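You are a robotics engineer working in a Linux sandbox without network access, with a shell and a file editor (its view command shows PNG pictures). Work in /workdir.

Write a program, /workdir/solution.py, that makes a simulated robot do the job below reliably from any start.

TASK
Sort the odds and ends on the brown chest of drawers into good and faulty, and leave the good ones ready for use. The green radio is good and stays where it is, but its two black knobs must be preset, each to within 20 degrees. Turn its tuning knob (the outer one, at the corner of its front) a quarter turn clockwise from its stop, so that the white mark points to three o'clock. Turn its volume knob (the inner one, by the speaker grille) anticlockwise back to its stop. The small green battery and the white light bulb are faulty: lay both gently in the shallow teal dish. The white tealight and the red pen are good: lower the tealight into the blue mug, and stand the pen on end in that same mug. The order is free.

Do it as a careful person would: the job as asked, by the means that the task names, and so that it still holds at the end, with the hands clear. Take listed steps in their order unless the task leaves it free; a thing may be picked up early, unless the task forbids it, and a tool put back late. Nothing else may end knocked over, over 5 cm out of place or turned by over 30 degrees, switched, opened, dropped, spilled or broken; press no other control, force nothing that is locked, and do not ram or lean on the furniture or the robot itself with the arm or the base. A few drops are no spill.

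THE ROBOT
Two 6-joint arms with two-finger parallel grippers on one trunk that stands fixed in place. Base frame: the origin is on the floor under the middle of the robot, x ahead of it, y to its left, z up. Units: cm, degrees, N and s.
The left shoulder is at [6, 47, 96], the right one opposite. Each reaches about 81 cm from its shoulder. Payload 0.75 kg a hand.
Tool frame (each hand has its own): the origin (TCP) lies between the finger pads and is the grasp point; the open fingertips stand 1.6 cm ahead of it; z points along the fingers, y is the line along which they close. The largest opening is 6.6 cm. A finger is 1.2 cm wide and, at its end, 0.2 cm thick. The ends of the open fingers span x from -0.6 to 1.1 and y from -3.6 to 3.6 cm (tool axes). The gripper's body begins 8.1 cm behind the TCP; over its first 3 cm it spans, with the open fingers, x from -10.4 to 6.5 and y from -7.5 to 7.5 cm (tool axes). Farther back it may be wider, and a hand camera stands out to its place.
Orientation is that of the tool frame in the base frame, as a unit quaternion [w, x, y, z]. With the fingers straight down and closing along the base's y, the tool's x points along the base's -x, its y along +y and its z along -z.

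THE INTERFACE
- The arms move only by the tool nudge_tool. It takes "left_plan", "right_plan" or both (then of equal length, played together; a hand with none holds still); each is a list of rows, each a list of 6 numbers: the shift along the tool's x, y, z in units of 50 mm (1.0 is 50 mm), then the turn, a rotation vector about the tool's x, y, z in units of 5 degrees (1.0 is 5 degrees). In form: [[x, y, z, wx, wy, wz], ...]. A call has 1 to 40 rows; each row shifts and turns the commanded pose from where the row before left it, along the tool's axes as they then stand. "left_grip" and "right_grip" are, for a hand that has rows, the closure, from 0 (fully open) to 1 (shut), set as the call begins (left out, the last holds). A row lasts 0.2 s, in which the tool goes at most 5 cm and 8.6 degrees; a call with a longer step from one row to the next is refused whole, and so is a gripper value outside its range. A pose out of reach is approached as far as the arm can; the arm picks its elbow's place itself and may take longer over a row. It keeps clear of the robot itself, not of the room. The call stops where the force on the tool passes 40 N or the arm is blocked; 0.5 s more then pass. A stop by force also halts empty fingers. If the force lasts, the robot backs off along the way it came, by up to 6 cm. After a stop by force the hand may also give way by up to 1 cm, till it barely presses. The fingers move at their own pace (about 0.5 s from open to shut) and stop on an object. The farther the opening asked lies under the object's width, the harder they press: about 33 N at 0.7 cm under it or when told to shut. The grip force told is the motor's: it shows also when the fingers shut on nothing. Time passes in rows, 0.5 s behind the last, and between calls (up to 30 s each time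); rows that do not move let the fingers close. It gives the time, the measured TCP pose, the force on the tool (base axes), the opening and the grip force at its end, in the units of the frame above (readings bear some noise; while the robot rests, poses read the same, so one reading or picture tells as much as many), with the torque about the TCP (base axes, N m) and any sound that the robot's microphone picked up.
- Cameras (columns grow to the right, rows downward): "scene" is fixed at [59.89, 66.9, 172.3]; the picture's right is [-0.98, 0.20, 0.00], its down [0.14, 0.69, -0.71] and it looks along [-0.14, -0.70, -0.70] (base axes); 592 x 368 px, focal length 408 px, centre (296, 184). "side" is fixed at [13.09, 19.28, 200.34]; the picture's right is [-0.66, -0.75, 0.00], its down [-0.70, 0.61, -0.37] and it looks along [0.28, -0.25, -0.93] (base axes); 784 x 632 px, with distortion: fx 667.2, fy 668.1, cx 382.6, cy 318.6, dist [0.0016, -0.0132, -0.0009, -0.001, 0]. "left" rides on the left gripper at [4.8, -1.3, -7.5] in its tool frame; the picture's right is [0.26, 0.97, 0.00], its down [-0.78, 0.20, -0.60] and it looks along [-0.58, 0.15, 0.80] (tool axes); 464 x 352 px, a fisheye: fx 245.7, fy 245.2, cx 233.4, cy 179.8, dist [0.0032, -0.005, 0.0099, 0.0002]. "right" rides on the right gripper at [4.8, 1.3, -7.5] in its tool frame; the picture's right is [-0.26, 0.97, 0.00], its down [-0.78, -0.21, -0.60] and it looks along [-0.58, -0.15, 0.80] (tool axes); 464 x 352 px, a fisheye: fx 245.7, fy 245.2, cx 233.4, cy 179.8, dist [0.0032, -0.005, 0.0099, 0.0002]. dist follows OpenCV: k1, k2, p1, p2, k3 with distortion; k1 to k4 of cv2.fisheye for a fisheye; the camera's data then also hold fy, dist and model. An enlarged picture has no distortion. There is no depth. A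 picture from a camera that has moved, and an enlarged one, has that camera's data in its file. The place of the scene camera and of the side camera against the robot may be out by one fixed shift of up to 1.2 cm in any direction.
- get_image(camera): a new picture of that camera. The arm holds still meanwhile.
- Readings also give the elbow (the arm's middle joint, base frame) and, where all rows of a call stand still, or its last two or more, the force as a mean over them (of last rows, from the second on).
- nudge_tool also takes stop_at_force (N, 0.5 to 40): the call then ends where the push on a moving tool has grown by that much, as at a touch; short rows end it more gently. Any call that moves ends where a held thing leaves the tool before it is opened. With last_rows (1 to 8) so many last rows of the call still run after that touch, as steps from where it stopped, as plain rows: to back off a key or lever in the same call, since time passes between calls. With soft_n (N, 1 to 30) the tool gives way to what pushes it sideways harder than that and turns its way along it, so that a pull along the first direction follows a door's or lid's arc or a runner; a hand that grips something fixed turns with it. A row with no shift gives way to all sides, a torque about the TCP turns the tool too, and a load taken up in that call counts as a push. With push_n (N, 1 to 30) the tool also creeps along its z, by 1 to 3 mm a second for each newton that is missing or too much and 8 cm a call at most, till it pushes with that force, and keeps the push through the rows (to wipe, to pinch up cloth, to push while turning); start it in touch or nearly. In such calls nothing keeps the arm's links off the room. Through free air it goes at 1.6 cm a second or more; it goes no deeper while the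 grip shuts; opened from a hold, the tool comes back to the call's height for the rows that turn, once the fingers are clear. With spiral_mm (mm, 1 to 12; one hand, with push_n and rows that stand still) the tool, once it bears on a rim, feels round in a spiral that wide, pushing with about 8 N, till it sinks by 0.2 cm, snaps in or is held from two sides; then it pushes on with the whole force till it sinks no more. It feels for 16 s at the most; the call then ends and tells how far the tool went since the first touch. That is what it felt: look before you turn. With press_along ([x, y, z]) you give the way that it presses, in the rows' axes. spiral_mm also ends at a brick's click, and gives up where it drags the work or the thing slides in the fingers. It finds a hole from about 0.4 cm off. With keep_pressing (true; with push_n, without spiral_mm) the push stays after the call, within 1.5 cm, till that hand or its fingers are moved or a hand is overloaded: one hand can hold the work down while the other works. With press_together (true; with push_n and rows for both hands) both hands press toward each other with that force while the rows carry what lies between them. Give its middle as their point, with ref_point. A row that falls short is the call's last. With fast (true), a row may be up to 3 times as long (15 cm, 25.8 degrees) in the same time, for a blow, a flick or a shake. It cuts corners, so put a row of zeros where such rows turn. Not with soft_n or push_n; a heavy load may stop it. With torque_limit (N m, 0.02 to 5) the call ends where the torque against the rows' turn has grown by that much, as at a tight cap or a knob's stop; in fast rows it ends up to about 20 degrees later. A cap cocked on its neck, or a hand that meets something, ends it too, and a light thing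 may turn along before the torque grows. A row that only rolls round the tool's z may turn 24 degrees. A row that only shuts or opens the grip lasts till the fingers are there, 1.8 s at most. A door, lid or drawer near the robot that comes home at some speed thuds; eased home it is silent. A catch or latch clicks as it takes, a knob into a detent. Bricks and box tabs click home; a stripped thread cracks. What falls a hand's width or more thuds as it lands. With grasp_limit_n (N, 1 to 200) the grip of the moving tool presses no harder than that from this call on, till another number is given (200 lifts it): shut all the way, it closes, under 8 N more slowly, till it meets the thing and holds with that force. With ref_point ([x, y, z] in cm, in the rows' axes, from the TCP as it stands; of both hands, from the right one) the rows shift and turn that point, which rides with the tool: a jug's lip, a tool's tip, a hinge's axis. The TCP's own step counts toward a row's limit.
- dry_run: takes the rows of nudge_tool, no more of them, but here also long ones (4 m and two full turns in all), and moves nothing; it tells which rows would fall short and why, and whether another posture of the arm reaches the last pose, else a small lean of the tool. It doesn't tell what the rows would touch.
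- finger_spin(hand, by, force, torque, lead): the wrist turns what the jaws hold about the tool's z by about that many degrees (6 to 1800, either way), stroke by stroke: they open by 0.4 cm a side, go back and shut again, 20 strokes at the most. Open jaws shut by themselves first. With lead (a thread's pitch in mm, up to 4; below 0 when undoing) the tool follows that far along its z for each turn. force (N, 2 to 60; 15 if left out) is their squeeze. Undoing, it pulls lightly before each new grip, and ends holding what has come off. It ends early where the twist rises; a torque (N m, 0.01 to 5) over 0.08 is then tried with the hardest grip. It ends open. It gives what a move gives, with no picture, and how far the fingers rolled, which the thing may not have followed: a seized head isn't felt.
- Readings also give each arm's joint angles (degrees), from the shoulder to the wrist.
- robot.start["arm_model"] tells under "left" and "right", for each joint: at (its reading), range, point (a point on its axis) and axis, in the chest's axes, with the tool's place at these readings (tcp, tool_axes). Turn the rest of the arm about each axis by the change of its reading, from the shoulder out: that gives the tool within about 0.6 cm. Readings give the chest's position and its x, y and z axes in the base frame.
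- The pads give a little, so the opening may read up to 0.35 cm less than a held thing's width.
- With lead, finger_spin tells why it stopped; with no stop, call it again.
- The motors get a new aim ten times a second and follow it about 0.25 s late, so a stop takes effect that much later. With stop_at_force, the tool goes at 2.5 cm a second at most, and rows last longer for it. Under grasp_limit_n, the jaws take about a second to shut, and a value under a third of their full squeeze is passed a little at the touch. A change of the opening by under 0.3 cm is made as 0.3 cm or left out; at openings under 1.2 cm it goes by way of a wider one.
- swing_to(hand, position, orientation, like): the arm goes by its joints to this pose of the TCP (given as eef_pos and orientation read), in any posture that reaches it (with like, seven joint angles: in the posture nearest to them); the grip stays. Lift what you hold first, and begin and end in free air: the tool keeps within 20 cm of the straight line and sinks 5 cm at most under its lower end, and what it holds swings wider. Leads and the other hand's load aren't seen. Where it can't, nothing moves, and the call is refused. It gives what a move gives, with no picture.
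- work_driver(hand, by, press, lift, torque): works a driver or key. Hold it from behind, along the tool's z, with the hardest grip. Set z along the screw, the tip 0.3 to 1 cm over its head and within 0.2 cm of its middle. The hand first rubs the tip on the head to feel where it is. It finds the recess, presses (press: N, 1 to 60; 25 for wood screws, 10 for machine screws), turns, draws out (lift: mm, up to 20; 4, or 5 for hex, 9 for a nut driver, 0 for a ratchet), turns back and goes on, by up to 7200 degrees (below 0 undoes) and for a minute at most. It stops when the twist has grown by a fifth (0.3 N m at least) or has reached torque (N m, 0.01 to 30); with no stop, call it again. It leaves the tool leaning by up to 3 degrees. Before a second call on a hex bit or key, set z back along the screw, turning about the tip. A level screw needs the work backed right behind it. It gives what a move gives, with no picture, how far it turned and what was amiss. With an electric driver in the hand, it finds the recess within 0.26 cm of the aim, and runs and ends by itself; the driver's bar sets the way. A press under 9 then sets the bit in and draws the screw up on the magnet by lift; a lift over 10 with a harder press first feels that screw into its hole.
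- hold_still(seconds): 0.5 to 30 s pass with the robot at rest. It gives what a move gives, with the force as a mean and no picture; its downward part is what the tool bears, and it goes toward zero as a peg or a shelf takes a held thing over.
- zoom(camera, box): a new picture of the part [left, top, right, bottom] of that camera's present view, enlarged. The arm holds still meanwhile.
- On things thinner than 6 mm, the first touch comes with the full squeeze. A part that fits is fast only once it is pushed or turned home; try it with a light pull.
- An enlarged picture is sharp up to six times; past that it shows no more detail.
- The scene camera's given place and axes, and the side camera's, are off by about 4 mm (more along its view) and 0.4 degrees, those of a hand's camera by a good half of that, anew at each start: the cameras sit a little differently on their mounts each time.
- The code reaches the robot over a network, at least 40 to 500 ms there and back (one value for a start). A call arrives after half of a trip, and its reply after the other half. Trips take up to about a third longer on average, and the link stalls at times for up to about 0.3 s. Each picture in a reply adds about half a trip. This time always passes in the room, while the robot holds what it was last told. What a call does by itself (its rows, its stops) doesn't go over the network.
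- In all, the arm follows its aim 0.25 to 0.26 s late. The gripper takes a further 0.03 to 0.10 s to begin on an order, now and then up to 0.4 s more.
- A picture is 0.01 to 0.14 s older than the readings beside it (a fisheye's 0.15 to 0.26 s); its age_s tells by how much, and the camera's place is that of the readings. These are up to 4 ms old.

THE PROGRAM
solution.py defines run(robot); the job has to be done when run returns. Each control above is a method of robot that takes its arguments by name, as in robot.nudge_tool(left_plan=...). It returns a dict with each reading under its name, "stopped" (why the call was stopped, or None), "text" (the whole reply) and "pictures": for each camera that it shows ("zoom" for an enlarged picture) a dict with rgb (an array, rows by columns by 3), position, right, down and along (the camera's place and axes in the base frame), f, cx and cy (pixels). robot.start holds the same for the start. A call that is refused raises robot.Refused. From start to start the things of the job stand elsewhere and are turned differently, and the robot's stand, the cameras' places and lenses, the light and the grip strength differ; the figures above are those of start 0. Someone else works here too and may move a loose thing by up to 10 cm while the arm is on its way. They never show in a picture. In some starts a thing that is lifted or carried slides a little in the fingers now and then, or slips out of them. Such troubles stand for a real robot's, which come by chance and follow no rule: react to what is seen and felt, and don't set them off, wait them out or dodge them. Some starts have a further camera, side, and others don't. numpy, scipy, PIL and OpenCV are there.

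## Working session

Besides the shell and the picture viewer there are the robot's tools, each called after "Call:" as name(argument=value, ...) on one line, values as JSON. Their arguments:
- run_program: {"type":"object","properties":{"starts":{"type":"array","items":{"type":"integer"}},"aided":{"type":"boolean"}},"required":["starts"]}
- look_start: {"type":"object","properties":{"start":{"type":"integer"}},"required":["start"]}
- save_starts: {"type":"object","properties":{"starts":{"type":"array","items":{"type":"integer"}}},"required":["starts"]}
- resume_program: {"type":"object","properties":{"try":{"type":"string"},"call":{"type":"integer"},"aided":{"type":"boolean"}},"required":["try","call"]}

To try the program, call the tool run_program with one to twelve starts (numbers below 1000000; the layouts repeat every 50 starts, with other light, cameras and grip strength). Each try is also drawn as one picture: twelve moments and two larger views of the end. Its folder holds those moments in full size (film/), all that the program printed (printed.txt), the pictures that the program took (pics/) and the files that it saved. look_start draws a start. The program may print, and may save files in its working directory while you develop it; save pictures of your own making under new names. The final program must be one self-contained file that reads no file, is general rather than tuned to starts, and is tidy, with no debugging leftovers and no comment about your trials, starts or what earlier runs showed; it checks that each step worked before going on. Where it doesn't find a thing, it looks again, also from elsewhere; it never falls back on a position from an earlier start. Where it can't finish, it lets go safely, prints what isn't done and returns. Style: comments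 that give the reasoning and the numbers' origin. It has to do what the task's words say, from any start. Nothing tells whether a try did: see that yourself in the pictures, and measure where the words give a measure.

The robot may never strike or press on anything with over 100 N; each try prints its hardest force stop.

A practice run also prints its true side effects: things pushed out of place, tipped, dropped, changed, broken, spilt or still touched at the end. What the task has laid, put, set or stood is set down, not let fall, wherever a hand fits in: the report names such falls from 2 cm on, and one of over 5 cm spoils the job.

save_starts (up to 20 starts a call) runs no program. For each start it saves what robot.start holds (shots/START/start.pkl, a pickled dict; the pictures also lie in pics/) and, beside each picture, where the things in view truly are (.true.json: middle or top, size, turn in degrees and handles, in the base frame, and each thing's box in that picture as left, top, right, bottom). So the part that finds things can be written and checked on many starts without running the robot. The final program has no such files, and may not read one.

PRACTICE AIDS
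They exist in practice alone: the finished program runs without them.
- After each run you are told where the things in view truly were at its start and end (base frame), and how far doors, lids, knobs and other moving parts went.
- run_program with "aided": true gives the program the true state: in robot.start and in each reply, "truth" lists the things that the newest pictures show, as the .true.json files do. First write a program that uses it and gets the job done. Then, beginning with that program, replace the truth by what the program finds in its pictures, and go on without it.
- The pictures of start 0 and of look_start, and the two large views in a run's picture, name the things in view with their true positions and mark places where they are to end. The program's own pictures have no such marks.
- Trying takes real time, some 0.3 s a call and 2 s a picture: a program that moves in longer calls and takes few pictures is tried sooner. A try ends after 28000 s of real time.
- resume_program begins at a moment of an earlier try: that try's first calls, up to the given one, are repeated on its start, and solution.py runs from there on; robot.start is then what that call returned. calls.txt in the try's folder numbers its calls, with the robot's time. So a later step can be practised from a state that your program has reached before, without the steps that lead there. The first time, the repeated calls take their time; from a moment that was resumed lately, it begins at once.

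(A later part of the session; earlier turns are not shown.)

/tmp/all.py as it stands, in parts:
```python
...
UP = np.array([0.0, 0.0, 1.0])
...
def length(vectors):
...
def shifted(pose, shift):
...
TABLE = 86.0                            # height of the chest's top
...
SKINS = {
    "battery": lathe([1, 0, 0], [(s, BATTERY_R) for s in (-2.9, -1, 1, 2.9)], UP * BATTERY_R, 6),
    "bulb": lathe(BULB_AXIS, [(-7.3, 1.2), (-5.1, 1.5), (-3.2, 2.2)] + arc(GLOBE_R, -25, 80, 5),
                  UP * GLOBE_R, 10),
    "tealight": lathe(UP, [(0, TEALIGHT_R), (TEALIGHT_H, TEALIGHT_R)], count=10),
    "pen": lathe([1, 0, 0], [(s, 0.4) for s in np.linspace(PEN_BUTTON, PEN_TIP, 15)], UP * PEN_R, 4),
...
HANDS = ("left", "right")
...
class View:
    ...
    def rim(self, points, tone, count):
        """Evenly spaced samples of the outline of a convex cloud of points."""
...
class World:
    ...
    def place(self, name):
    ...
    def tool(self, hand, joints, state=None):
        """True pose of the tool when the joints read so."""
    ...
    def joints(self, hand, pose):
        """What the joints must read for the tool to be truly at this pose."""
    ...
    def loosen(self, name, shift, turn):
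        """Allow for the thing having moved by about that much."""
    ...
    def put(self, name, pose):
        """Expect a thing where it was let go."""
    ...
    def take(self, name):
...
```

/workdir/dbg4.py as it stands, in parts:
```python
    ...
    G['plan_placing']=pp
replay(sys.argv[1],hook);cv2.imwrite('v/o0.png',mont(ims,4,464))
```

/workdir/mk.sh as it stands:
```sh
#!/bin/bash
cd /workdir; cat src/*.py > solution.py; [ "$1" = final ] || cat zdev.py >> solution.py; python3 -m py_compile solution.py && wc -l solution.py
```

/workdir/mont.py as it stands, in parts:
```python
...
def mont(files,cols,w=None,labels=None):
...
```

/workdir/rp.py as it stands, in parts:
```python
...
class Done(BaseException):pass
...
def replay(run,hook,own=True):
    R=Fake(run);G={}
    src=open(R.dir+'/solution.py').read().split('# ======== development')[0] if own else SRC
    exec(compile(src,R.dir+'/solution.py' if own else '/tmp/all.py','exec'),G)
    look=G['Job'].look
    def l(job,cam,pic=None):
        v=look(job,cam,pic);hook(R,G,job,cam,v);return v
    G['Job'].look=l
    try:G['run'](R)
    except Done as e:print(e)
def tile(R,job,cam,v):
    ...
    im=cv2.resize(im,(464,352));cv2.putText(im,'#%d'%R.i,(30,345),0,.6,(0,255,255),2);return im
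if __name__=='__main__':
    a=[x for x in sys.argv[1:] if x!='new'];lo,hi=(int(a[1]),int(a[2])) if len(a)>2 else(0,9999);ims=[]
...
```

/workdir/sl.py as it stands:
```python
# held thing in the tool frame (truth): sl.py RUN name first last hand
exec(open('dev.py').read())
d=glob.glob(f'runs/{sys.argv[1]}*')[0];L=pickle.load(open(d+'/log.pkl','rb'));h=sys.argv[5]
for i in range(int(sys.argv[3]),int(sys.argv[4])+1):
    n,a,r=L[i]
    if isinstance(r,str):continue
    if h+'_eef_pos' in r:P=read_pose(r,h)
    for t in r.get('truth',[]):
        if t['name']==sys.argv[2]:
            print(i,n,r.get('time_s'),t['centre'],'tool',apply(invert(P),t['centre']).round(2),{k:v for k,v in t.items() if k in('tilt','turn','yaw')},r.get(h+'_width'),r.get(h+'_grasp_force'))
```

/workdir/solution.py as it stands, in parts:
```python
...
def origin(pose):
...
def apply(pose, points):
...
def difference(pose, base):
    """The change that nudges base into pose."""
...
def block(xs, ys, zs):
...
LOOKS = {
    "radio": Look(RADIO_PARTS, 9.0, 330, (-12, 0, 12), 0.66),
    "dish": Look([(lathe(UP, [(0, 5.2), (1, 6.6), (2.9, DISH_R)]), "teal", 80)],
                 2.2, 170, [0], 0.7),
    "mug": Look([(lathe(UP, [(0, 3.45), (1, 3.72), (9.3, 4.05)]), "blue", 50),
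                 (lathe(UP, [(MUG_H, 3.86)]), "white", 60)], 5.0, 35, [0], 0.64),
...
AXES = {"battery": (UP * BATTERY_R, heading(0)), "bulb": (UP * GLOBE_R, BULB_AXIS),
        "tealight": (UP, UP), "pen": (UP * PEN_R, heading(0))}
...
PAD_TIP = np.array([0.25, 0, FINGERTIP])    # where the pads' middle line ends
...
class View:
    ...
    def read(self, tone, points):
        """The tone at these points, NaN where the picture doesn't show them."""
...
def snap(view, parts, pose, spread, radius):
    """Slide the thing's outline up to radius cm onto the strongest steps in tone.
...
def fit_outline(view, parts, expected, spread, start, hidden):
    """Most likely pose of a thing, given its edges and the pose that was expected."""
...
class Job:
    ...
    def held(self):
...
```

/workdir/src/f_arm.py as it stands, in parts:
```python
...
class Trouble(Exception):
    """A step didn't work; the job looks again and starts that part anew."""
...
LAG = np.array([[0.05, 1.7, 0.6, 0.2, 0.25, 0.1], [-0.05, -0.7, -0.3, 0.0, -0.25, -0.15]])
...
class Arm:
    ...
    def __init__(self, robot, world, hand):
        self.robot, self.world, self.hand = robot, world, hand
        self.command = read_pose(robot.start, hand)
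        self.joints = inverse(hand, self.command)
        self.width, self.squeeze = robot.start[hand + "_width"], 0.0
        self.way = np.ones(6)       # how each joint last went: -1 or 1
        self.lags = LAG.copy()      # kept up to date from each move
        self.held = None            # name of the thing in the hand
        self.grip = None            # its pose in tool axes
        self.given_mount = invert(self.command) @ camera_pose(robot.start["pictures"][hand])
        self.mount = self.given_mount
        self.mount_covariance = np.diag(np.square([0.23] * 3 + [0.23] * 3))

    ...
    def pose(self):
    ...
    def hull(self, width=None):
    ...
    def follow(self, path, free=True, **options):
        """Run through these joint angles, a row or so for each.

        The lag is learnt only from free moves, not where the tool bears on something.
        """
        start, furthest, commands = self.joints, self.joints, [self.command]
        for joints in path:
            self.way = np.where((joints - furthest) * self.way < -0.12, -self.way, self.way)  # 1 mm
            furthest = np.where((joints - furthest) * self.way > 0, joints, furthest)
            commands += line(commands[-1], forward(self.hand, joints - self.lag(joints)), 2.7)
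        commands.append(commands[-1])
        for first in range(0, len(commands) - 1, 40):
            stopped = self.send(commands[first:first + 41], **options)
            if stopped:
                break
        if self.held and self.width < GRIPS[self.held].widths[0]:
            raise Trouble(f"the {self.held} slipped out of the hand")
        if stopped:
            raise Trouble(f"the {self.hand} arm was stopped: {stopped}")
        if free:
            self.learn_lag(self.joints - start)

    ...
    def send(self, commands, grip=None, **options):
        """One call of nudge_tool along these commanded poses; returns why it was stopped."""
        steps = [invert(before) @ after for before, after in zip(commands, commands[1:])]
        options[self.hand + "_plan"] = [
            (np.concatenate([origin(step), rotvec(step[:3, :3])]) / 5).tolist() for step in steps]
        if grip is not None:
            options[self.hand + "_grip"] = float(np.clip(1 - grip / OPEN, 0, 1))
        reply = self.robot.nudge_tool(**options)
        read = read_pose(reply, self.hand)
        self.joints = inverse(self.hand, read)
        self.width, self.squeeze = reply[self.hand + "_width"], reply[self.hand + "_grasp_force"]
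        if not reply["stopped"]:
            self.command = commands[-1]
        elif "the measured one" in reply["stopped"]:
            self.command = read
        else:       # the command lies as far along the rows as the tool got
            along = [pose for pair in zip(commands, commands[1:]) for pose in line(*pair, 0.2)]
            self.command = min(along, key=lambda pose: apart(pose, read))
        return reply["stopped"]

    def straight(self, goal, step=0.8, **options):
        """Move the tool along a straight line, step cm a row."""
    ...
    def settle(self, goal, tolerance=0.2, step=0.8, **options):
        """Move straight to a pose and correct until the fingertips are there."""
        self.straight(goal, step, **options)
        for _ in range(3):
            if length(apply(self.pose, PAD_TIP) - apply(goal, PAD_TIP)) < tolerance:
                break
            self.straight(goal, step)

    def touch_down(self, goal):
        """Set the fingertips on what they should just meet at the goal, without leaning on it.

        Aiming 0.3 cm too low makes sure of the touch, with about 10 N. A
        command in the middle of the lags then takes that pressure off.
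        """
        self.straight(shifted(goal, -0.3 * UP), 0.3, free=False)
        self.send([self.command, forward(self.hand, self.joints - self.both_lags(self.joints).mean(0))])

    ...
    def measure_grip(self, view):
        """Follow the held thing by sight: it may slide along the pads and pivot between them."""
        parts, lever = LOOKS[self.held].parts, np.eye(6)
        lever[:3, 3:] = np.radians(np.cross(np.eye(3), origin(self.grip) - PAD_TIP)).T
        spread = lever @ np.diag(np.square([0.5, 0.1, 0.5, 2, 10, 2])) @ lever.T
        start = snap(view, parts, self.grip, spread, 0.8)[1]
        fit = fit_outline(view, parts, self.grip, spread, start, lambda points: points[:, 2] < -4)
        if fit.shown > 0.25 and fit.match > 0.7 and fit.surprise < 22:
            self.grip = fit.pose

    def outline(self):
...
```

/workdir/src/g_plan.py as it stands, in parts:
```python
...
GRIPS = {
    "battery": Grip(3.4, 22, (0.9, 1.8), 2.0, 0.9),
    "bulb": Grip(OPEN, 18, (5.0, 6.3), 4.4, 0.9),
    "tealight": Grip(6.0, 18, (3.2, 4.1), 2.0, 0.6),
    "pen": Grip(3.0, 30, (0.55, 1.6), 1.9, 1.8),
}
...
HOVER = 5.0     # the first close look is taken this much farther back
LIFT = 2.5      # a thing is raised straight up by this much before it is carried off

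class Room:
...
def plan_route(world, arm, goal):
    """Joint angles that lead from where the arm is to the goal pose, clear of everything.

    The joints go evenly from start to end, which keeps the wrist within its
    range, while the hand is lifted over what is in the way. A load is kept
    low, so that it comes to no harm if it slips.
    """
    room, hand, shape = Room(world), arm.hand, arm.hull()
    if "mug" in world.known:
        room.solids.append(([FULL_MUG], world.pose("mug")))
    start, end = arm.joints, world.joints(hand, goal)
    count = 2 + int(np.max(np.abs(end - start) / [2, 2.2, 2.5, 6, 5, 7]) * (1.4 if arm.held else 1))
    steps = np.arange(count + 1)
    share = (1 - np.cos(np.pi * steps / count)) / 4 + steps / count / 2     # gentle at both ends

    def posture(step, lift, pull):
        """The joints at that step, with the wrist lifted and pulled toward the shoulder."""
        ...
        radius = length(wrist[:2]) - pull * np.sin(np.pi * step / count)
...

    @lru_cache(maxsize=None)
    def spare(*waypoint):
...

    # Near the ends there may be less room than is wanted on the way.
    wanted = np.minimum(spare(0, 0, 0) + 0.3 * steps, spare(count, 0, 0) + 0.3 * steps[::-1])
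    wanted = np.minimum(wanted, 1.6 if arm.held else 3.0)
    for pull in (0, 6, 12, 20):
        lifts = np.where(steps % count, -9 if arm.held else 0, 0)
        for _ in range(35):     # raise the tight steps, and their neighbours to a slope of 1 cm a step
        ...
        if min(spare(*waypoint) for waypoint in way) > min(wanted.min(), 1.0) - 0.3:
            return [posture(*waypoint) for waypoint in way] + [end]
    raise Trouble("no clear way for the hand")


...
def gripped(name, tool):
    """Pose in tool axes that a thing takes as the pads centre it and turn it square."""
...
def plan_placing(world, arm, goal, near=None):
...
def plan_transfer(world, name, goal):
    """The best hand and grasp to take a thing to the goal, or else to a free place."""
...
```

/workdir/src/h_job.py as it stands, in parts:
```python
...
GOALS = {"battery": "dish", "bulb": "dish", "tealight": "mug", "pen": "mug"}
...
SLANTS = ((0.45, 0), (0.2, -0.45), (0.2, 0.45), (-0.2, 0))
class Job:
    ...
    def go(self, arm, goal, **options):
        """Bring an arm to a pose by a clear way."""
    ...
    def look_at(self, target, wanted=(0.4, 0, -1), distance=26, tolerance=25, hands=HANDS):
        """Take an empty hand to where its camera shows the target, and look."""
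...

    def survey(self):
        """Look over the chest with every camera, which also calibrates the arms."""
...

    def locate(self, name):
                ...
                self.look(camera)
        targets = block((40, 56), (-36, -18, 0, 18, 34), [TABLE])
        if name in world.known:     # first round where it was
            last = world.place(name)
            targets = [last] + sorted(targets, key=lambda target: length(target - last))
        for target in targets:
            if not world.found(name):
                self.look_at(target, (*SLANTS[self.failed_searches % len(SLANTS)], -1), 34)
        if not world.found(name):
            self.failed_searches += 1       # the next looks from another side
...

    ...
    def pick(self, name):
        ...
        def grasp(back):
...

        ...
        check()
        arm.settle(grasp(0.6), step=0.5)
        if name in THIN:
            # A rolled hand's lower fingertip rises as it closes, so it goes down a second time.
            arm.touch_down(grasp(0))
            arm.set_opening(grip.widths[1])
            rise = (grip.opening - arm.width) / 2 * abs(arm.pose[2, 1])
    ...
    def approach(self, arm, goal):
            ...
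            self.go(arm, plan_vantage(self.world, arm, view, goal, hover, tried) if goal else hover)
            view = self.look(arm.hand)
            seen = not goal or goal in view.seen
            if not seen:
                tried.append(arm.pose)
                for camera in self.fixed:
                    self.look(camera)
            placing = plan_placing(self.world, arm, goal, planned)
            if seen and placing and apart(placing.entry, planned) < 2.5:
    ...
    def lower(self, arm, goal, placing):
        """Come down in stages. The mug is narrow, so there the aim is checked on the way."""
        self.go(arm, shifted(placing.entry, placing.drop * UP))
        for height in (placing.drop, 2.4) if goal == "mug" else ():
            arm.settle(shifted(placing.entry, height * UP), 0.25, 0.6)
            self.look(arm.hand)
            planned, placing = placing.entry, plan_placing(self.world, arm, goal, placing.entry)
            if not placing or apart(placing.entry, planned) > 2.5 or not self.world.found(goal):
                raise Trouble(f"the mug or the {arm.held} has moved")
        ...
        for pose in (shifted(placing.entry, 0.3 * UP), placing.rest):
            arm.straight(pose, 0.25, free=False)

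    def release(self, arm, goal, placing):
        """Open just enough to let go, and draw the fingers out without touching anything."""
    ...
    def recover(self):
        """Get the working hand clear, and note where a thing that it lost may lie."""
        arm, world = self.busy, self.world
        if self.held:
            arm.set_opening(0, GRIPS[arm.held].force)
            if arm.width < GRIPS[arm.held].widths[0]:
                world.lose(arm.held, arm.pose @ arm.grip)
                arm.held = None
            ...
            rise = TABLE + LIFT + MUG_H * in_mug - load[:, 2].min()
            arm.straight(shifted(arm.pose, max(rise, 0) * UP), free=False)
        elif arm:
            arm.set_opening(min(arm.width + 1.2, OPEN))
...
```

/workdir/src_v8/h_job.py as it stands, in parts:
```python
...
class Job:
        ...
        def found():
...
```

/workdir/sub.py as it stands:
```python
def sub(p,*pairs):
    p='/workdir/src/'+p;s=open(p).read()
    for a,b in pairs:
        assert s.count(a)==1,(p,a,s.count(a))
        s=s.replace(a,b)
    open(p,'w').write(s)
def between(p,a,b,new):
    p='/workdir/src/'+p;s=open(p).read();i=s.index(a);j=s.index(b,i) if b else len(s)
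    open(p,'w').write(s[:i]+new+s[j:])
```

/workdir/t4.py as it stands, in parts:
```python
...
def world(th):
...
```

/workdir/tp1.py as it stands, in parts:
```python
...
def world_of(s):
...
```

```bash
cd /workdir; python3 - <<'E'
s=open('rp.py').read()
s=s.replace("""    look=G['Job'].look
""","""    full=open(R.dir+'/solution.py').read()
    if '_DROP' in full:G['_LOG']=[];exec(full[full.index('import random as _random'):],G)
    look=G['Job'].look
""")
open('rp.py','w').write(s)
E
cat > mg.py <<'E'
# narrow against wide fit of the held thing
exec(open('rp.py').read().split("if __name__")[0])
ims=[]
def hook(R,G,job,cam,v):
    if 'x' in G:return
    G['x']=1;f=G['Arm'].measure_grip
    def mg(self,view):
        parts, lever = LOOKS[self.held].parts, np.eye(6);o=[]
        lever[:3, 3:] = np.radians(np.cross(np.eye(3), origin(self.grip) - PAD_TIP)).T
        for k in (1,2.5):
            spread = lever @ np.diag(np.square([0.5*k, 0.1, 0.5*k, 2, 10*k, 2])) @ lever.T
            start = snap(view, parts, self.grip, spread, 0.8*k)[1]
            fit = fit_outline(view, parts, self.grip, spread, start, lambda points: points[:, 2] < -4)
            p=apply(self.grip,AXES[self.held][0]);d=apply(fit.pose,AXES[self.held][0])-p
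            o.append('s%.2f m%.2f c%2.0f u%4.1f d%5.1f%5.1f r%4.0f'%(fit.shown,fit.match,fit.contrast,fit.surprise,d[0],d[2],difference(fit.pose,self.grip)[4]))
        print(self.held[:4],R.dir[-3:],'%3d'%R.i,' | '.join(o));f(self,view)
    G['Arm'].measure_grip=mg
for r in sys.argv[1:]:replay(r,hook)
E
(python3 mg.py 015_start303 014_start215 014_start216 014_start314 013_start218 >/tmp/a.txt & python3 mg.py 014_start265 014_start304 014_start309 013_start202 013_start214 > /tmp/b.txt; wait); cat /tmp/a.txt /tmp/b.txt | grep '|' | sort -s -k1,1 > /tmp/c.txt; grep "^bulb" /tmp/c.txt; for n in batt teal "pen "; do echo $n $(grep -c "^$n" /tmp/c.txt); grep "^$n" /tmp/c.txt | awk '{m=substr($5,2)+0; if(m<0.8 && substr($4,2)+0>0.15)print}' | head -14; done
```

```text
bulb 303  75 s0.77 m0.96 c54 u 0.2 d -0.1 -0.2 r   1 | s0.77 m0.93 c54 u 0.1 d -0.1 -0.2 r   1
bulb 303  80 s0.75 m0.31 c60 u 1.6 d -0.4  0.3 r  -3 | s0.83 m0.88 c56 u 3.0 d -0.1  2.0 r   2
bulb 303  84 s0.73 m0.39 c61 u 0.3 d  0.0  0.1 r  -5 | s0.82 m0.92 c60 u 3.1 d -0.1  2.0 r   4
bulb 303  94 s0.78 m0.51 c66 u 1.3 d  0.1  0.5 r  -1 | s0.82 m0.90 c64 u 2.8 d  0.1  2.0 r   8
bulb 303  96 s0.77 m0.39 c60 u 0.2 d  0.1  0.0 r  -3 | s0.83 m0.88 c59 u 2.9 d  0.1  2.0 r   8
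bulb 303 100 s0.77 m0.35 c56 u 0.4 d  0.0  0.0 r  -4 | s0.82 m0.82 c52 u 3.0 d -0.1  2.0 r   7
bulb 303 119 s0.68 m0.37 c31 u 2.8 d -0.3 -0.6 r   2 | s0.65 m0.49 c30 u 1.4 d -0.1 -1.2 r   3
bulb 303 120 s0.68 m0.32 c29 u 1.7 d -0.3 -0.3 r   3 | s0.63 m0.47 c32 u 1.5 d -0.1 -1.3 r   4
bulb 303 122 s0.58 m0.69 c46 u 6.2 d -0.6 -1.1 r   4 | s0.40 m0.79 c46 u 1.3 d -0.6 -1.1 r   4
bulb 303 140 s0.75 m1.00 c45 u 0.1 d -0.0 -0.1 r  -0 | s0.75 m1.00 c45 u 0.1 d -0.0 -0.1 r  -5
bulb 303 142 s0.75 m0.89 c52 u 0.0 d  0.0 -0.0 r  -1 | s0.75 m0.84 c52 u 0.1 d  0.0  0.0 r  -5
bulb 215  51 s0.73 m0.93 c63 u 0.3 d  0.1 -0.2 r   1 | s0.73 m0.93 c63 u 0.1 d  0.1 -0.2 r   1
bulb 215  53 s0.70 m0.98 c51 u 0.3 d -0.0 -0.2 r   2 | s0.70 m0.98 c51 u 0.0 d -0.0 -0.3 r   2
bulb 216  53 s0.80 m0.46 c57 u 0.7 d  0.2  0.1 r   2 | s0.73 m0.43 c57 u 0.5 d  0.3 -0.5 r  -5
bulb 216  55 s0.78 m0.51 c57 u 0.2 d  0.1 -0.2 r  -1 | s0.80 m0.44 c55 u 0.5 d  0.3  0.2 r   5
bulb 314  56 s0.73 m0.98 c51 u 0.2 d  0.2 -0.1 r  -0 | s0.73 m0.98 c51 u 0.1 d  0.2 -0.2 r   1
bulb 314  58 s0.73 m1.00 c45 u 0.0 d  0.0 -0.0 r   0 | s0.73 m1.00 c45 u 0.0 d  0.0 -0.0 r   1
bulb 218  48 s0.75 m0.96 c57 u 0.2 d  0.2 -0.0 r   1 | s0.75 m0.96 c57 u 0.1 d  0.2 -0.0 r   1
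bulb 218  50 s0.75 m0.96 c53 u 0.0 d  0.0 -0.0 r   0 | s0.75 m0.96 c53 u 0.0 d  0.0 -0.0 r   0
bulb 265  53 s0.70 m0.95 c53 u 0.2 d -0.1 -0.2 r   1 | s0.70 m0.90 c53 u 0.0 d -0.1 -0.2 r   0
bulb 265  55 s0.70 m0.86 c46 u 0.0 d  0.0 -0.0 r   0 | s0.70 m0.86 c46 u 0.0 d  0.0 -0.0 r   0
bulb 304  53 s0.72 m0.95 c64 u 0.2 d -0.1 -0.2 r   1 | s0.72 m0.95 c64 u 0.1 d -0.1 -0.2 r   1
bulb 304  55 s0.72 m0.95 c50 u 0.0 d -0.0 -0.0 r   0 | s0.72 m0.95 c50 u 0.0 d -0.0 -0.0 r   0
bulb 309  54 s0.72 m1.00 c61 u 0.2 d -0.1 -0.1 r   0 | s0.72 m1.00 c61 u 0.1 d -0.1 -0.1 r   0
bulb 309  57 s0.72 m0.42 c35 u 0.0 d  0.0  0.0 r  -0 | s0.72 m0.42 c35 u 0.0 d  0.0  0.0 r  -1
bulb 202  50 s0.73 m0.98 c61 u 0.0 d  0.0 -0.0 r   0 | s0.73 m0.98 c61 u 0.0 d  0.0 -0.0 r   1
bulb 202  52 s0.73 m1.00 c46 u 0.0 d -0.0  0.0 r   0 | s0.73 m1.00 c46 u 0.0 d -0.0  0.0 r   0
bulb 214  52 s0.73 m0.95 c49 u 0.0 d  0.0  0.0 r   1 | s0.73 m0.95 c49 u 0.0 d  0.0 -0.0 r   1
bulb 214  54 s0.73 m0.73 c46 u 0.0 d  0.0  0.0 r  -1 | s0.73 m0.73 c46 u 0.0 d  0.0  0.1 r  -4
batt 21
batt 303  31 s0.42 m0.76 c28 u 0.2 d -0.2  0.1 r   0 | s0.42 m0.65 c29 u 0.1 d -0.2  0.3 r   6
batt 303  53 s0.42 m0.59 c26 u 0.2 d -0.2  0.1 r   1 | s0.45 m0.72 c27 u 0.2 d -0.3  0.4 r   8
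batt 303  55 s0.42 m0.59 c20 u 0.3 d -0.2  0.1 r   1 | s0.45 m0.72 c21 u 0.3 d -0.2  0.4 r  10
batt 216  31 s0.42 m0.29 c22 u 0.0 d -0.0 -0.0 r   1 | s0.42 m0.41 c23 u 0.1 d -0.2 -0.1 r   8
batt 216  33 s0.45 m0.28 c18 u 0.1 d -0.1  0.0 r   3 | s0.45 m0.28 c18 u 0.0 d -0.1  0.1 r   3
batt 314  33 s0.47 m0.42 c26 u 0.2 d  0.2  0.1 r   1 | s0.38 m0.53 c25 u 0.6 d -0.5  0.2 r  16
batt 314  35 s0.47 m0.42 c15 u 0.2 d  0.2  0.1 r   2 | s0.42 m0.59 c18 u 0.7 d -0.3 -0.1 r  20
batt 218  28 s0.45 m0.72 c34 u 0.2 d  0.0  0.2 r   1 | s0.45 m1.00 c35 u 0.2 d  0.0  0.4 r   6
batt 218  30 s0.47 m0.74 c26 u 0.2 d  0.0  0.1 r   3 | s0.47 m0.89 c27 u 0.1 d  0.0  0.2 r   6
batt 265  33 s0.45 m0.78 c30 u 0.3 d -0.3  0.0 r   0 | s0.45 m0.83 c30 u 0.4 d -0.4  0.4 r   8
batt 265  35 s0.42 m0.76 c21 u 0.0 d -0.0  0.1 r  -0 | s0.47 m0.79 c21 u 0.4 d -0.2  0.5 r  10
batt 304  32 s0.50 m0.30 c16 u 0.0 d  0.0 -0.0 r  -0 | s0.30 m0.25 c30 u 1.7 d -1.0 -1.0 r -12
batt 304  34 s0.45 m0.28 c26 u 0.0 d -0.0  0.0 r   1 | s0.45 m0.28 c26 u 0.0 d -0.0 -0.0 r   2
batt 309  31 s0.47 m0.53 c30 u 0.2 d  0.2  0.1 r   2 | s0.38 m0.53 c30 u 0.2 d -0.5  0.1 r   7
teal 44
teal 215  80 s0.65 m0.58 c28 u 1.7 d  0.4 -0.3 r -10 | s0.60 m0.79 c22 u 0.0 d  0.1 -0.1 r   0
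teal 215  82 s0.65 m0.69 c25 u 1.0 d  0.3 -0.0 r  -7 | s0.65 m0.77 c25 u 0.7 d  0.1  0.3 r -17
teal 216  85 s0.68 m0.63 c23 u 0.0 d -0.0  0.0 r  -0 | s0.72 m0.66 c19 u 0.1 d  0.0  0.3 r   3
teal 216  87 s0.65 m0.73 c18 u 0.0 d  0.0  0.0 r  -0 | s0.82 m0.67 c19 u 1.1 d  0.9  0.9 r   1
teal 218  77 s0.68 m0.78 c26 u 0.0 d  0.0  0.0 r  -0 | s0.68 m0.78 c26 u 0.0 d  0.0 -0.0 r  -0
teal 218  81 s0.68 m0.70 c22 u 0.0 d  0.0 -0.0 r  -0 | s0.68 m0.70 c22 u 0.0 d  0.0 -0.0 r   0
teal 218  84 s0.68 m0.70 c19 u 0.0 d  0.0 -0.0 r  -0 | s0.90 m0.81 c20 u 2.4 d  1.0  1.5 r  11
teal 265  82 s0.65 m0.46 c32 u 1.6 d  0.3 -0.3 r  -9 | s0.60 m0.75 c24 u 0.0 d  0.1 -0.2 r  -1
teal 265  84 s0.65 m0.62 c31 u 0.8 d  0.3  0.0 r  -6 | s0.65 m0.69 c31 u 0.8 d  0.1  0.3 r -17
teal 304 123 s0.68 m0.74 c20 u 0.0 d  0.0 -0.0 r  -0 | s0.68 m0.74 c20 u 0.0 d  0.0 -0.1 r   0
teal 309  91 s0.60 m0.71 c30 u 0.3 d -0.0 -0.2 r  -3 | s0.65 m0.88 c24 u 0.8 d  0.3  0.3 r -17
teal 202  76 s0.65 m0.77 c15 u 0.0 d -0.0  0.0 r  -0 | s0.68 m0.81 c15 u 0.0 d -0.1  0.1 r  -1
teal 202  78 s0.68 m0.78 c15 u 0.0 d -0.0  0.0 r  -0 | s0.68 m0.78 c15 u 0.0 d -0.1  0.1 r  -1
pen 37
pen 314 172 s0.52 m0.77 c32 u 0.3 d  0.1 -0.1 r   0 | s0.52 m0.77 c32 u 0.2 d  0.2 -0.2 r   1
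pen 314 174 s0.52 m0.77 c32 u 0.0 d  0.0 -0.0 r   0 | s0.52 m0.77 c32 u 0.0 d  0.0 -0.0 r   0
pen 314 177 s0.52 m0.77 c25 u 0.0 d -0.0  0.0 r   0 | s0.52 m0.77 c25 u 0.0 d -0.0  0.0 r   0
pen 314 181 s0.52 m0.77 c24 u 0.0 d -0.0  0.0 r   0 | s0.52 m0.77 c24 u 0.0 d -0.0  0.0 r  -0
pen 218 162 s0.37 m0.68 c21 u 0.4 d  0.0 -0.1 r   3 | s0.37 m0.68 c22 u 0.2 d  0.2 -0.2 r   4
pen 202 161 s0.18 m0.64 c22 u 0.0 d  0.0  0.1 r   1 | s0.20 m0.58 c22 u 0.0 d  0.1  0.1 r   2
pen 202 163 s0.20 m0.67 c34 u 0.0 d -0.0 -0.0 r  -0 | s0.18 m0.73 c34 u 0.0 d -0.0 -0.0 r   1
pen 202 166 s0.20 m0.75 c33 u 0.0 d -0.0 -0.1 r  -0 | s0.20 m0.67 c33 u 0.0 d -0.0 -0.1 r   0
pen 202 168 s0.20 m0.67 c34 u 0.0 d -0.0 -0.1 r  -0 | s0.20 m0.75 c33 u 0.0 d -0.0 -0.0 r   1
```

```bash
cd /workdir; cat > hv.py <<'E'
# tiles of given looks: hv.py RUN:i,j RUN:k
exec(open('rp.py').read().split("if __name__")[0])
ims=[]
for a in sys.argv[1:]:
    run,idx=a.split(':');idx=list(map(int,idx.split(',')))
    def hook(R,G,job,cam,v):
        if R.i in idx:ims.append(tile(R,job,cam,v))
        if R.i>=max(idx):raise Done('')
    replay(run,hook)
cv2.imwrite('v/o0.png',mont(ims,3,464))
E
python3 hv.py 014_start216:31,50,53 014_start304:32 015_start303:112,119 >/dev/null; python3 sl.py 015_start303 'light bulb' 104 122 right | grep nudge | cut -c1-150
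```

```text
104 nudge_tool 233.0 [59.3, -28.5, 88.9] tool [3.76 0.73 8.28] {'yaw': 144.0, 'tilt': 18} 1.21 0.0
105 nudge_tool 242.1 [59.3, -28.5, 88.9] tool [-7.23  2.63 12.02] {'yaw': 144.0, 'tilt': 18} 6.54 0.1
106 nudge_tool 243.9 [59.3, -28.5, 88.9] tool [-6.8   4.31 12.33] {'yaw': 144.0, 'tilt': 18} 6.54 0.0
108 nudge_tool 249.4 [59.3, -28.5, 88.9] tool [-2.2   0.42 11.12] {'yaw': 144.0, 'tilt': 18} 6.54 0.0
110 nudge_tool 252.5 [59.3, -28.5, 88.9] tool [-2.54  1.33  4.49] {'yaw': 144.0, 'tilt': 18} 6.54 0.0
111 nudge_tool 254.1 [59.3, -28.5, 88.9] tool [-1.68  0.44  5.98] {'yaw': 144.0, 'tilt': 18} 6.54 0.0
113 nudge_tool 257.4 [59.3, -28.5, 88.9] tool [-2.03  0.68  1.74] {'yaw': 144.0, 'tilt': 18} 6.57 1.3
114 nudge_tool 258.7 [59.3, -28.6, 88.9] tool [-1.41  0.44  2.35] {'yaw': 144.0, 'tilt': 18} 6.54 0.1
115 nudge_tool 260.3 [59.3, -28.6, 88.9] tool [-1.7   0.66  1.57] {'yaw': 144.0, 'tilt': 18} 6.57 0.3
116 nudge_tool 266.9 [59.2, -28.7, 89.1] tool [-1.78  0.46  1.2 ] {'yaw': 145.0, 'tilt': 23} 5.83 16.4
117 nudge_tool 268.2 [59.2, -28.7, 89.1] tool [-1.77  0.45  1.18] {'yaw': 145.0, 'tilt': 24} 5.8 16.2
118 nudge_tool 270.6 [59.1, -28.9, 91.3] tool [-1.81  0.48  1.19] {'yaw': 145.0, 'tilt': 25} 5.77 16.2
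121 nudge_tool 280.3 [42.5, 7.6, 91.1] tool [-2.36  0.39  0.42] {'yaw': -179.0, 'tilt': 32} 5.33 16.8
```

View /workdir/v/o0.png

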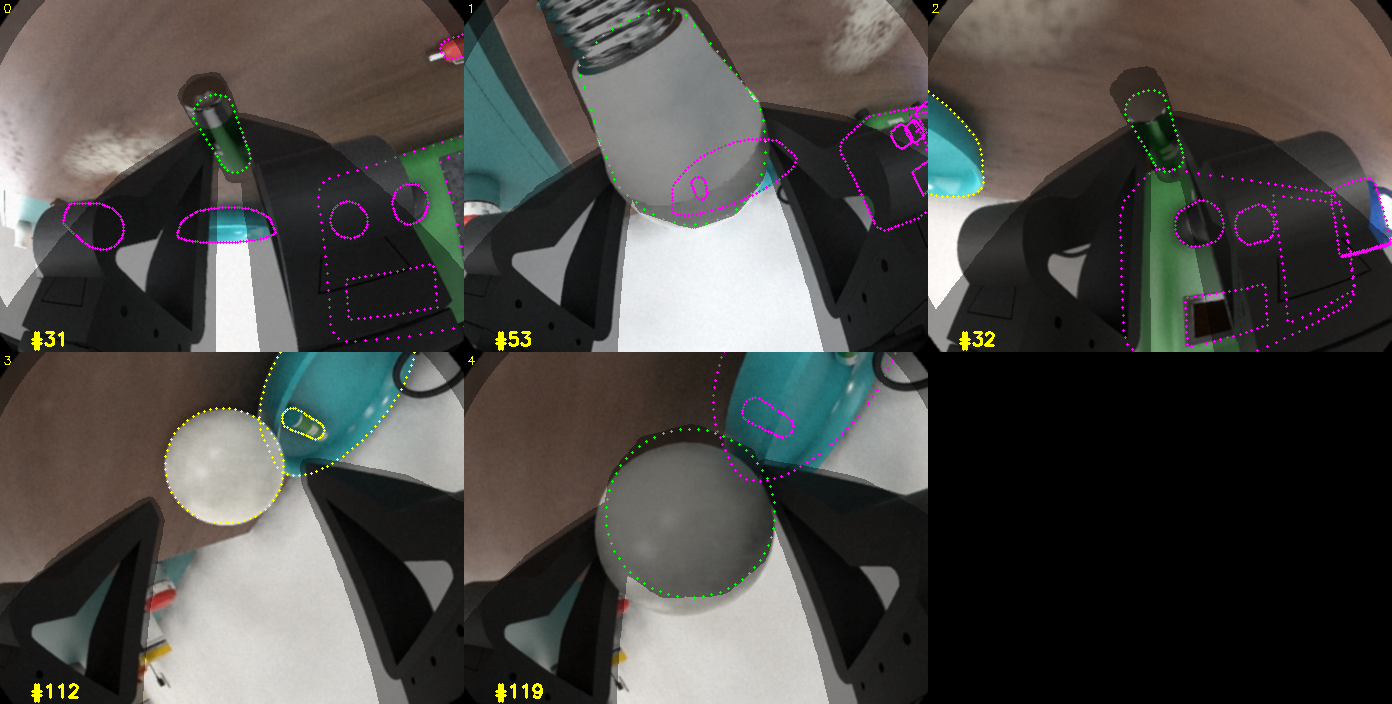

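```bash
cd /workdir; python3 - <<'E'
from sub import *
sub('f_arm.py',
("""        self.way = np.ones(6) ""","""        self.bears = False          # whether the tool or its load presses down on something
        self.way = np.ones(6) """),
("""        if free:
            self.learn_lag""","""        if free and not self.bears:
            self.learn_lag"""),
("""        if not reply["stopped"]:
            self.command = commands[-1]
""","""        self.bears = reply[self.hand + "_ft_force"][2] > 13     # friction alone shows up to 11 N
        if not reply["stopped"]:
            self.command = commands[-1]
"""),
("""            if length(apply(self.pose, PAD_TIP) - apply(goal, PAD_TIP)) < tolerance:
""","""            if self.bears or length(apply(self.pose, PAD_TIP) - apply(goal, PAD_TIP)) < tolerance:
"""),
('''        Aiming 0.3 cm too low makes sure of the touch, with about 10 N. A
        command in the middle of the lags then takes that pressure off.
        """
        self.straight(shifted(goal, -0.3 * UP), 0.3, free=False)
''','''        Aiming 0.3 cm too low makes sure of the touch and presses with a few newtons only.
        """
        self.straight(shifted(goal, -0.3 * UP), 0.3, free=False)
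        self.ease()

    def ease(self):
        """Take the pressure off what the tool has run into: command the middle of the lags."""
'''),
("""        spread = lever @ np.diag(np.square([0.5, 0.1, 0.5, 2, 10, 2])) @ lever.T
        start = snap(view, parts, self.grip, spread, 0.8)[1]
        fit = fit_outline(view, parts, self.grip, spread, start, lambda points: points[:, 2] < -4)
        if fit.shown > 0.25 and fit.match > 0.7 and fit.surprise < 22:
            self.grip = fit.pose
""","""        expected, to_beat = self.grip, 0.7
        for slide in (0.5, 1.25):   # a long slide counts only if it fits far better than a short one
            spread = lever @ np.diag(np.square([slide, 0.1, slide, 2, 20 * slide, 2])) @ lever.T
            start = snap(view, parts, expected, spread, 1.6 * slide)[1]
            fit = fit_outline(view, parts, expected, spread, start, lambda points: points[:, 2] < -4)
            if fit.shown > 0.25 and fit.match > to_beat and fit.surprise < 22:
                self.grip = fit.pose
            to_beat = max(to_beat, fit.match + 0.25)
"""))
sub('g_plan.py',
("""    range, while the hand is lifted over what is in the way. A load is kept
    low, so that it comes to no harm if it slips.
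""","""    range, while the hand is lifted over what is in the way or drawn in round it.
    A load is kept low and over the chest, so that it comes to no harm if it slips.
"""),
("""    # Near the ends there may be less room""","""    def peril(path):
        x, _, z = np.array([origin(world.tool(hand, joints)) for joints in path]).T
        return z.mean() + z.max() / 2 + np.maximum(world.place("radio")[0] - FRONT - x, 0).max()

    # Near the ends there may be less room"""),
("""    for pull in (0, 6, 12, 20):
""","""    paths = []
    for pull in (0, 6, 12, 20):
"""),
("""            return [posture(*waypoint) for waypoint in way] + [end]
    raise Trouble("no clear way for the hand")
""","""            paths.append([posture(*waypoint) for waypoint in way] + [end])
            if not arm.held or lifts.max() <= 1:
                break
    if not paths:
        raise Trouble("no clear way for the hand")
    return min(paths, key=peril)
"""),
("""LIFT = 2.5 ""","""FRONT = 21.0    # farther before the radio than this, the chest's front edge is near
LIFT = 2.5 """))
sub('h_job.py',
("""        arm.settle(grasp(0.6), step=0.5)
""","""        arm.settle(grasp(0.6), step=0.5)
        if arm.bears:
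            world.loosen(name, 1.0, 10)
            raise Trouble(f"the fingers met something beside the {name}")
"""),
("""            arm.settle(shifted(placing.entry, height * UP), 0.25, 0.6)
""","""            arm.settle(shifted(placing.entry, height * UP), 0.25, 0.6)
            if arm.bears:
                raise Trouble(f"the {arm.held} met the mug's rim")
"""),
("""            arm.straight(pose, 0.25, free=False)

""","""            if not arm.bears:
                arm.straight(pose, 0.25, free=False)
        if arm.bears:
            arm.ease()
        # A thing that has slid in the fingers touches down early; the tealight must be past the rim.
        if arm.pose[2, 3] - placing.rest[2, 3] > (1.2 if arm.held == "tealight" else 2.2):
            raise Trouble(f"the {arm.held} met something on its way down")

"""),
("""            arm.straight(shifted(arm.pose, max(rise, 0) * UP), free=False)
""","""            arm.straight(shifted(arm.pose, max(rise, 1.5) * UP), free=False)
"""),
("""        arm, world = self.busy, self.world
        if self.held:
""","""        arm, world = self.busy, self.world
        if arm:
            arm.lags = LAG.copy()       # they may have been learnt against an obstacle
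        if self.held:
"""))
E
cat > tr.py <<'E'
# offline: heights of carrying routes
exec(open('tp1.py').read().split("if __name__")[0])
class A:pass
for s in map(int,sys.argv[1:]):
    w=world_of(s);o=[]
    for n in('battery','bulb','tealight','pen'):
        p=plan_transfer(w,n,GOALS[n])
        if p:
            a=A();a.hand=p.hand;a.held=n;a.grip=gripped(n,p.grasp);t=shifted(w.pose(n)@p.grasp,LIFT*UP);a.joints=w.joints(p.hand,t);a.hull=lambda:hull(GRIPS[n].widths[1]-.3,apply(a.grip,SKINS[n]))
            w.take(n);pl=plan_placing(w,a,GOALS[n]);t0=time.time()
            path=plan_route(w,a,shifted(pl.entry,pl.drop*UP));P=np.array([apply(w.tool(p.hand,q)@a.grip,SKINS[n]) for q in path])
            o.append('%s top %.0f minx %.0f (%.1fs)'%(n[:4],P[...,2].min(1).max()-TABLE,P[...,0].mean(1).min()-w.place('radio')[0],time.time()-t0))
            if GOALS[n]=='dish':w.put(n,pl.rest@a.grip)
        w.known.discard(n) if GOALS[n]=='mug' else 0
    print(s,' | '.join(o),flush=True)
E
(python3 tr.py 0 1 2 3 4 5 6 7 8 9 > /tmp/a.txt & python3 tr.py 10 11 12 13 14 15 16 17 18 19 > /tmp/b.txt; wait); cat /tmp/a.txt /tmp/b.txt
```

```text
0 batt top 6 minx -19 (0.6s) | bulb top 5 minx -20 (0.2s) | teal top 12 minx -24 (0.3s) | pen top 12 minx -17 (0.3s)
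1 batt top 6 minx -14 (0.4s) | bulb top 5 minx -23 (0.2s) | teal top 12 minx -20 (0.3s) | pen top 12 minx -18 (0.8s)
2 batt top 5 minx -21 (0.1s) | bulb top 6 minx -22 (0.2s) | teal top 12 minx -19 (0.4s) | pen top 12 minx -15 (0.7s)
3 batt top 5 minx -15 (0.2s) | bulb top 5 minx -17 (0.1s) | teal top 12 minx -15 (0.2s) | pen top 12 minx -22 (0.7s)
4 batt top 6 minx -5 (0.2s) | bulb top 6 minx -20 (0.2s) | teal top 12 minx -19 (0.5s) | pen top 12 minx -21 (0.9s)
5 batt top 7 minx -12 (0.7s) | bulb top 6 minx -18 (0.1s) | teal top 12 minx -23 (0.1s) | pen top 12 minx -22 (1.1s)
6 batt top 5 minx -11 (0.3s) | bulb top 6 minx -18 (0.2s) | teal top 12 minx -17 (0.3s) | pen top 12 minx -22 (1.3s)
7 batt top 6 minx -20 (0.2s) | bulb top 5 minx -20 (0.2s) | teal top 12 minx -18 (0.2s) | pen top 12 minx -21 (1.3s)
8 batt top 6 minx -15 (0.4s) | bulb top 5 minx -20 (0.2s) | teal top 12 minx -19 (0.3s) | pen top 12 minx -6 (0.7s)
9 batt top 6 minx -23 (0.6s) | bulb top 5 minx -17 (0.4s) | teal top 12 minx -24 (0.4s) | pen top 12 minx -23 (0.3s)
10 batt top 5 minx -24 (0.1s) | bulb top 6 minx -16 (0.2s) | teal top 12 minx -22 (0.5s) | pen top 12 minx -20 (0.7s)
11 batt top 5 minx -7 (0.1s) | bulb top 5 minx -18 (0.1s) | teal top 12 minx -18 (0.4s) | pen top 12 minx -17 (0.3s)
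12 batt top 5 minx -17 (0.1s) | bulb top 5 minx -19 (0.6s) | teal top 12 minx -14 (0.5s) | pen top 12 minx -22 (0.4s)
13 batt top 5 minx -17 (0.1s) | bulb top 5 minx -22 (0.6s) | teal top 12 minx -21 (0.2s) | pen top 11 minx -21 (0.4s)
14 batt top 6 minx -13 (0.4s) | bulb top 6 minx -11 (0.7s) | teal top 12 minx -24 (0.2s) | pen top 12 minx -20 (0.3s)
15 batt top 6 minx -12 (0.5s) | bulb top 6 minx -21 (0.1s) | teal top 12 minx -21 (0.2s) | pen top 12 minx -15 (0.3s)
16 batt top 5 minx -17 (0.7s) | bulb top 6 minx -8 (0.2s) | teal top 12 minx -19 (0.4s) | pen top 12 minx -17 (0.6s)
17 batt top 5 minx -23 (0.3s) | bulb top 6 minx -22 (0.1s) | teal top 12 minx -20 (0.3s) | pen top 12 minx -22 (0.8s)
18 batt top 5 minx -20 (0.4s) | bulb top 6 minx -23 (0.2s) | teal top 12 minx -18 (0.6s) | pen top 12 minx -17 (0.7s)
19 batt top 5 minx -25 (0.5s) | bulb top 6 minx -16 (0.2s) | teal top 12 minx -20 (0.2s) | pen top 12 minx -20 (1.1s)
```

```bash
cd /workdir; cat > mover.py <<'E'
exec(open('dev.py').read())
n0=0
for d in sorted(glob.glob('runs/0*')):
    if int(d[5:8])<9 or not os.path.exists(d+'/log.pkl'):continue
    L=pickle.load(open(d+'/log.pkl','rb'));last={};P={};n0+=1
    for i,(n,a,r) in enumerate(L):
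        if isinstance(r,str):continue
        Q=dict(P)
        for h in HANDS:
            if h+'_eef_pos' in r:P[h]=(np.array(r[h+'_eef_pos']),r[h+'_grasp_force'])
        for t in r.get('truth',[]):
            if 'centre' not in t or 'moves' in t or 'radio ' in t['name']:continue
            c=np.array(t['centre']);nm=t['name']
            if nm in last and length(c-last[nm][0])>2.5 and abs(c[2]-last[nm][0][2])<.15 and (c[2]<89 or nm in('mug','radio')):
                o=last[nm][0];h=min(HANDS,key=lambda h:length(P[h][0]-o))
                print(d[5:],last[nm][1],i,nm,(c-o).round(1),'hand dist before %.0f after %.0f'%(length(Q[h][0]-o),length(P[h][0]-o)),'grip',P[h][1],'t',r.get('time_s'))
            last[nm]=(c,i)
print(n0)
E
python3 mover.py
```

```text
009_start1 65 66 tealight [-0.8 -9.6  0. ] hand dist before 8 after 3 grip 0.1 t 162.8
010_start12 146 147 pen [ 2.1 -6.   0. ] hand dist before 43 after 11 grip 0.0 t 350.0
010_start15 63 64 tealight [-1.  -7.1  0. ] hand dist before 8 after 3 grip 0.0 t 160.3
010_start9 64 65 tealight [ 4.  -4.7  0. ] hand dist before 9 after 4 grip 0.0 t 168.8
013_start212 151 152 pen [9.3 0.2 0. ] hand dist before 11 after 6 grip 0.0 t 386.6
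013_start215 31 32 aa battery [-5.2 -2.2  0. ] hand dist before 18 after 18 grip 1.5 t 70.2
014_start304 66 67 tealight [-1.8 -8.7  0. ] hand dist before 9 after 4 grip 0.1 t 170.8
015_start301 37 38 teal dish [-3.6 -1.1  0. ] hand dist before 10 after 10 grip 17.8 t 75.7
015_start303 96 97 aa battery [5.6 4.9 0. ] hand dist before 14 after 6 grip 19.2 t 222.6
015_start303 96 97 teal dish [6.3 5.  0. ] hand dist before 15 after 5 grip 19.2 t 222.6
015_start303 177 178 mug [-0.7  5.5  0. ] hand dist before 19 after 13 grip 0.0 t 401.3
015_start306 212 213 pen [ 2.  -4.6 -0.1] hand dist before 11 after 6 grip 0.0 t 548.7
51
```

```bash
cd /workdir; python3 sl.py 015_start301 'teal dish' 33 42 right | grep nudge | cut -c1-90;  python3 sl.py 015_start303 'mug' 174 182 left 2>&1| grep nudge | cut -c1-90; python3 sl.py 014_start304 tealight 64 70 right | grep nudge | cut -c1-90; python3 sl.py 013_start212 pen 149 155 left | grep nudge | cut -c1-90
```

```text
174 nudge_tool 392.4 [46.7, 17.3, 90.7] tool [11.64 15.24 -0.93] {'yaw': -83.0, 'tilt': 0}
64 nudge_tool 158.8 [39.6, -10.1, 86.8] tool [-12.13  37.78  26.35] {'yaw': -148.0, 'tilt'
65 nudge_tool 167.7 [39.6, -10.1, 86.8] tool [-12.32  37.82  26.27] {'yaw': -148.0, 'tilt'
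67 nudge_tool 170.8 [37.8, -18.8, 86.8] tool [-10.61  29.11  26.41] {'yaw': -145.0, 'tilt'
68 nudge_tool 172.2 [37.8, -18.8, 86.8] tool [-10.62  29.12  26.41] {'yaw': -145.0, 'tilt'
69 nudge_tool 173.9 [37.8, -18.8, 86.8] tool [-10.63  29.12  26.41] {'yaw': -145.0, 'tilt'
70 nudge_tool 175.3 [37.8, -18.8, 86.8] tool [-10.62  29.12  26.43] {'yaw': -145.0, 'tilt'
149 nudge_tool 378.2 [32.7, 14.2, 86.5] tool [ -2.84 -33.4   27.47] {'yaw': -101.0, 'tilt'
150 nudge_tool 383.8 [32.7, 14.2, 86.5] tool [ 3.45  0.14 10.31] {'yaw': -101.0, 'tilt': 0
152 nudge_tool 386.6 [42.0, 14.4, 86.5] tool [ 1.95 -8.93  4.41] {'yaw': -77.0, 'tilt': 17
154 nudge_tool 389.1 [42.0, 14.4, 86.5] tool [ 1.98 -8.97  4.39] {'yaw': -77.0, 'tilt': 17
155 nudge_tool 390.9 [42.0, 14.4, 86.5] tool [ 1.4  -9.35  6.85] {'yaw': -77.0, 'tilt': 17Traceback (most recent call last):
  File "/workdir/sl.py", line 10, in <module>
    print(i,n,r.get('time_s'),t['centre'],'tool',apply(invert(P),t['centre']).round(2),{k:v for k,v in t.items() if k in('tilt','turn','yaw')},r.get(h+'_width'),r.get(h+'_grasp_force'))
                                                              ^
NameError: name 'P' is not defined. Did you mean: 'UP'?
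```

```bash
cd /workdir; python3 - <<'E'
import pickle
for run,nm,a,b in(('015_start301','teal dish',32,44),('015_start303','mug',174,184)):
    L=pickle.load(open(f'runs/{run}/log.pkl','rb'))
    for i in range(a,b):
        n,k,r=L[i];h='right' if 'right_plan' in k else 'left'
        print(i,n[:5],r.get('time_s'),r.get(h+'_eef_pos'),[t['centre'] for t in r.get('truth',[]) if t['name']==nm and 'centre' in t])
E
```

```text
32 nudge 67.2 [41.65, 0.13, 89.59] [[50.7, -22.4, 87.6]]
33 get_i None None [[50.7, -22.4, 87.6]]
34 nudge 70.3 [48.19, -12.1, 90.04] [[50.7, -22.4, 87.6]]
35 nudge 71.5 [48.22, -12.11, 90.16] [[50.7, -22.4, 87.6]]
36 nudge 73.5 [48.21, -12.31, 90.19] [[50.7, -22.4, 87.6]]
37 nudge 74.5 [49.19, -13.7, 91.22] [[49.1, -22.8, 87.6]]
38 nudge 75.7 [49.2, -13.71, 91.26] [[45.5, -23.9, 87.6]]
39 nudge 77.5 [49.21, -13.72, 91.29] [[45.5, -23.9, 87.6]]
40 nudge 79.1 [48.24, -13.9, 93.98] [[45.5, -23.9, 87.6]]
41 nudge 85.5 [28.01, -47.64, 113.9] [[45.5, -23.9, 87.6]]
42 get_i None None [[45.5, -23.9, 87.6]]
43 nudge 93.1 [47.05, -12.44, 94.32] [[45.5, -23.9, 87.6]]
174 nudge 392.4 [39.98, -0.68, 91.05] [[46.7, 17.3, 90.7]]
175 nudge 393.8 [39.99, -0.67, 91.04] [[46.7, 17.3, 90.7]]
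176 nudge 395.4 [40.01, -0.71, 90.91] [[46.7, 17.3, 90.7]]
177 nudge 397.4 [39.9, -0.23, 93.76] [[46.7, 17.3, 90.7]]
178 nudge 401.3 [45.4, 16.94, 103.16] [[46.0, 22.8, 90.7]]
179 get_i None None [[46.0, 22.8, 90.7]]
180 nudge 405.5 [41.74, 21.11, 106.1] [[46.0, 22.8, 90.7]]
181 get_i None None [[46.0, 22.8, 90.7]]
182 nudge 410.5 [39.02, -0.61, 95.25] [[46.0, 22.8, 90.7]]
183 get_i None None [[46.0, 22.8, 90.7]]
```

```bash
cd /workdir; python3 - <<'E'
from sub import *
sub('h_job.py',
("""            view = self.look(arm.hand)
            seen = not goal or goal in view.seen
            if not seen:
                tried.append(arm.pose)
                for camera in self.fixed:
                    self.look(camera)
""","""            view = self.watch(arm, goal)
            seen = not goal or goal in view.seen
            if not seen:
                tried.append(arm.pose)
"""),
("""    def survey(self):""",'''    def watch(self, arm, goal):
        """The hand camera's view. If the goal doesn't show in it, the fixed cameras look for it."""
        view = self.look(arm.hand)
        for camera in self.fixed if goal and goal not in view.seen else ():
            self.look(camera)
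        return view

    def survey(self):'''),
('''        """Come down in stages. The mug is narrow, so there the aim is checked on the way."""
        self.go(arm, shifted(placing.entry, placing.drop * UP))
        for height in (placing.drop, 2.4) if goal == "mug" else ():
''','''        """Come down in stages and check the aim on the way, twice for the narrow mug."""
        self.go(arm, shifted(placing.entry, placing.drop * UP))
        for height in {"mug": (placing.drop, 2.4), "dish": (placing.drop,), None: ()}[goal]:
'''),
("""                raise Trouble(f"the {arm.held} met the mug's rim")
            self.look(arm.hand)
""","""                raise Trouble(f"the {arm.held} met the {goal}'s rim")
            self.watch(arm, goal)
"""),
("""f"the mug or the {arm.held} has moved\"""","""f"the {goal} or the {arm.held} has moved\""""),
("""        targets = block((40, 56), (-36, -18, 0, 18, 34), [TABLE])
        if name in world.known:     # first round where it was
            last = world.place(name)
            targets = [last] + sorted(targets, key=lambda target: length(target - last))
        for target in targets:
            if not world.found(name):
                self.look_at(target, (*SLANTS[self.failed_searches % len(SLANTS)], -1), 34)
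""","""        looks = [(target, SLANTS[self.failed_searches % len(SLANTS)])
                 for target in block((40, 56), (-36, -18, 0, 18, 34), [TABLE])]
        if name in world.known:     # first from all sides where it was, then outward from there
            last = world.place(name)
            looks = [(last, slant) for slant in SLANTS] + sorted(looks, key=lambda look: length(look[0] - last))
        for target, slant in looks:
            if not world.found(name):
                self.look_at(target, (*slant, -1), 34, 18)
"""))
E
./mk.sh; cat zdrop.py >> solution.py
```

```text
1789 solution.py
```

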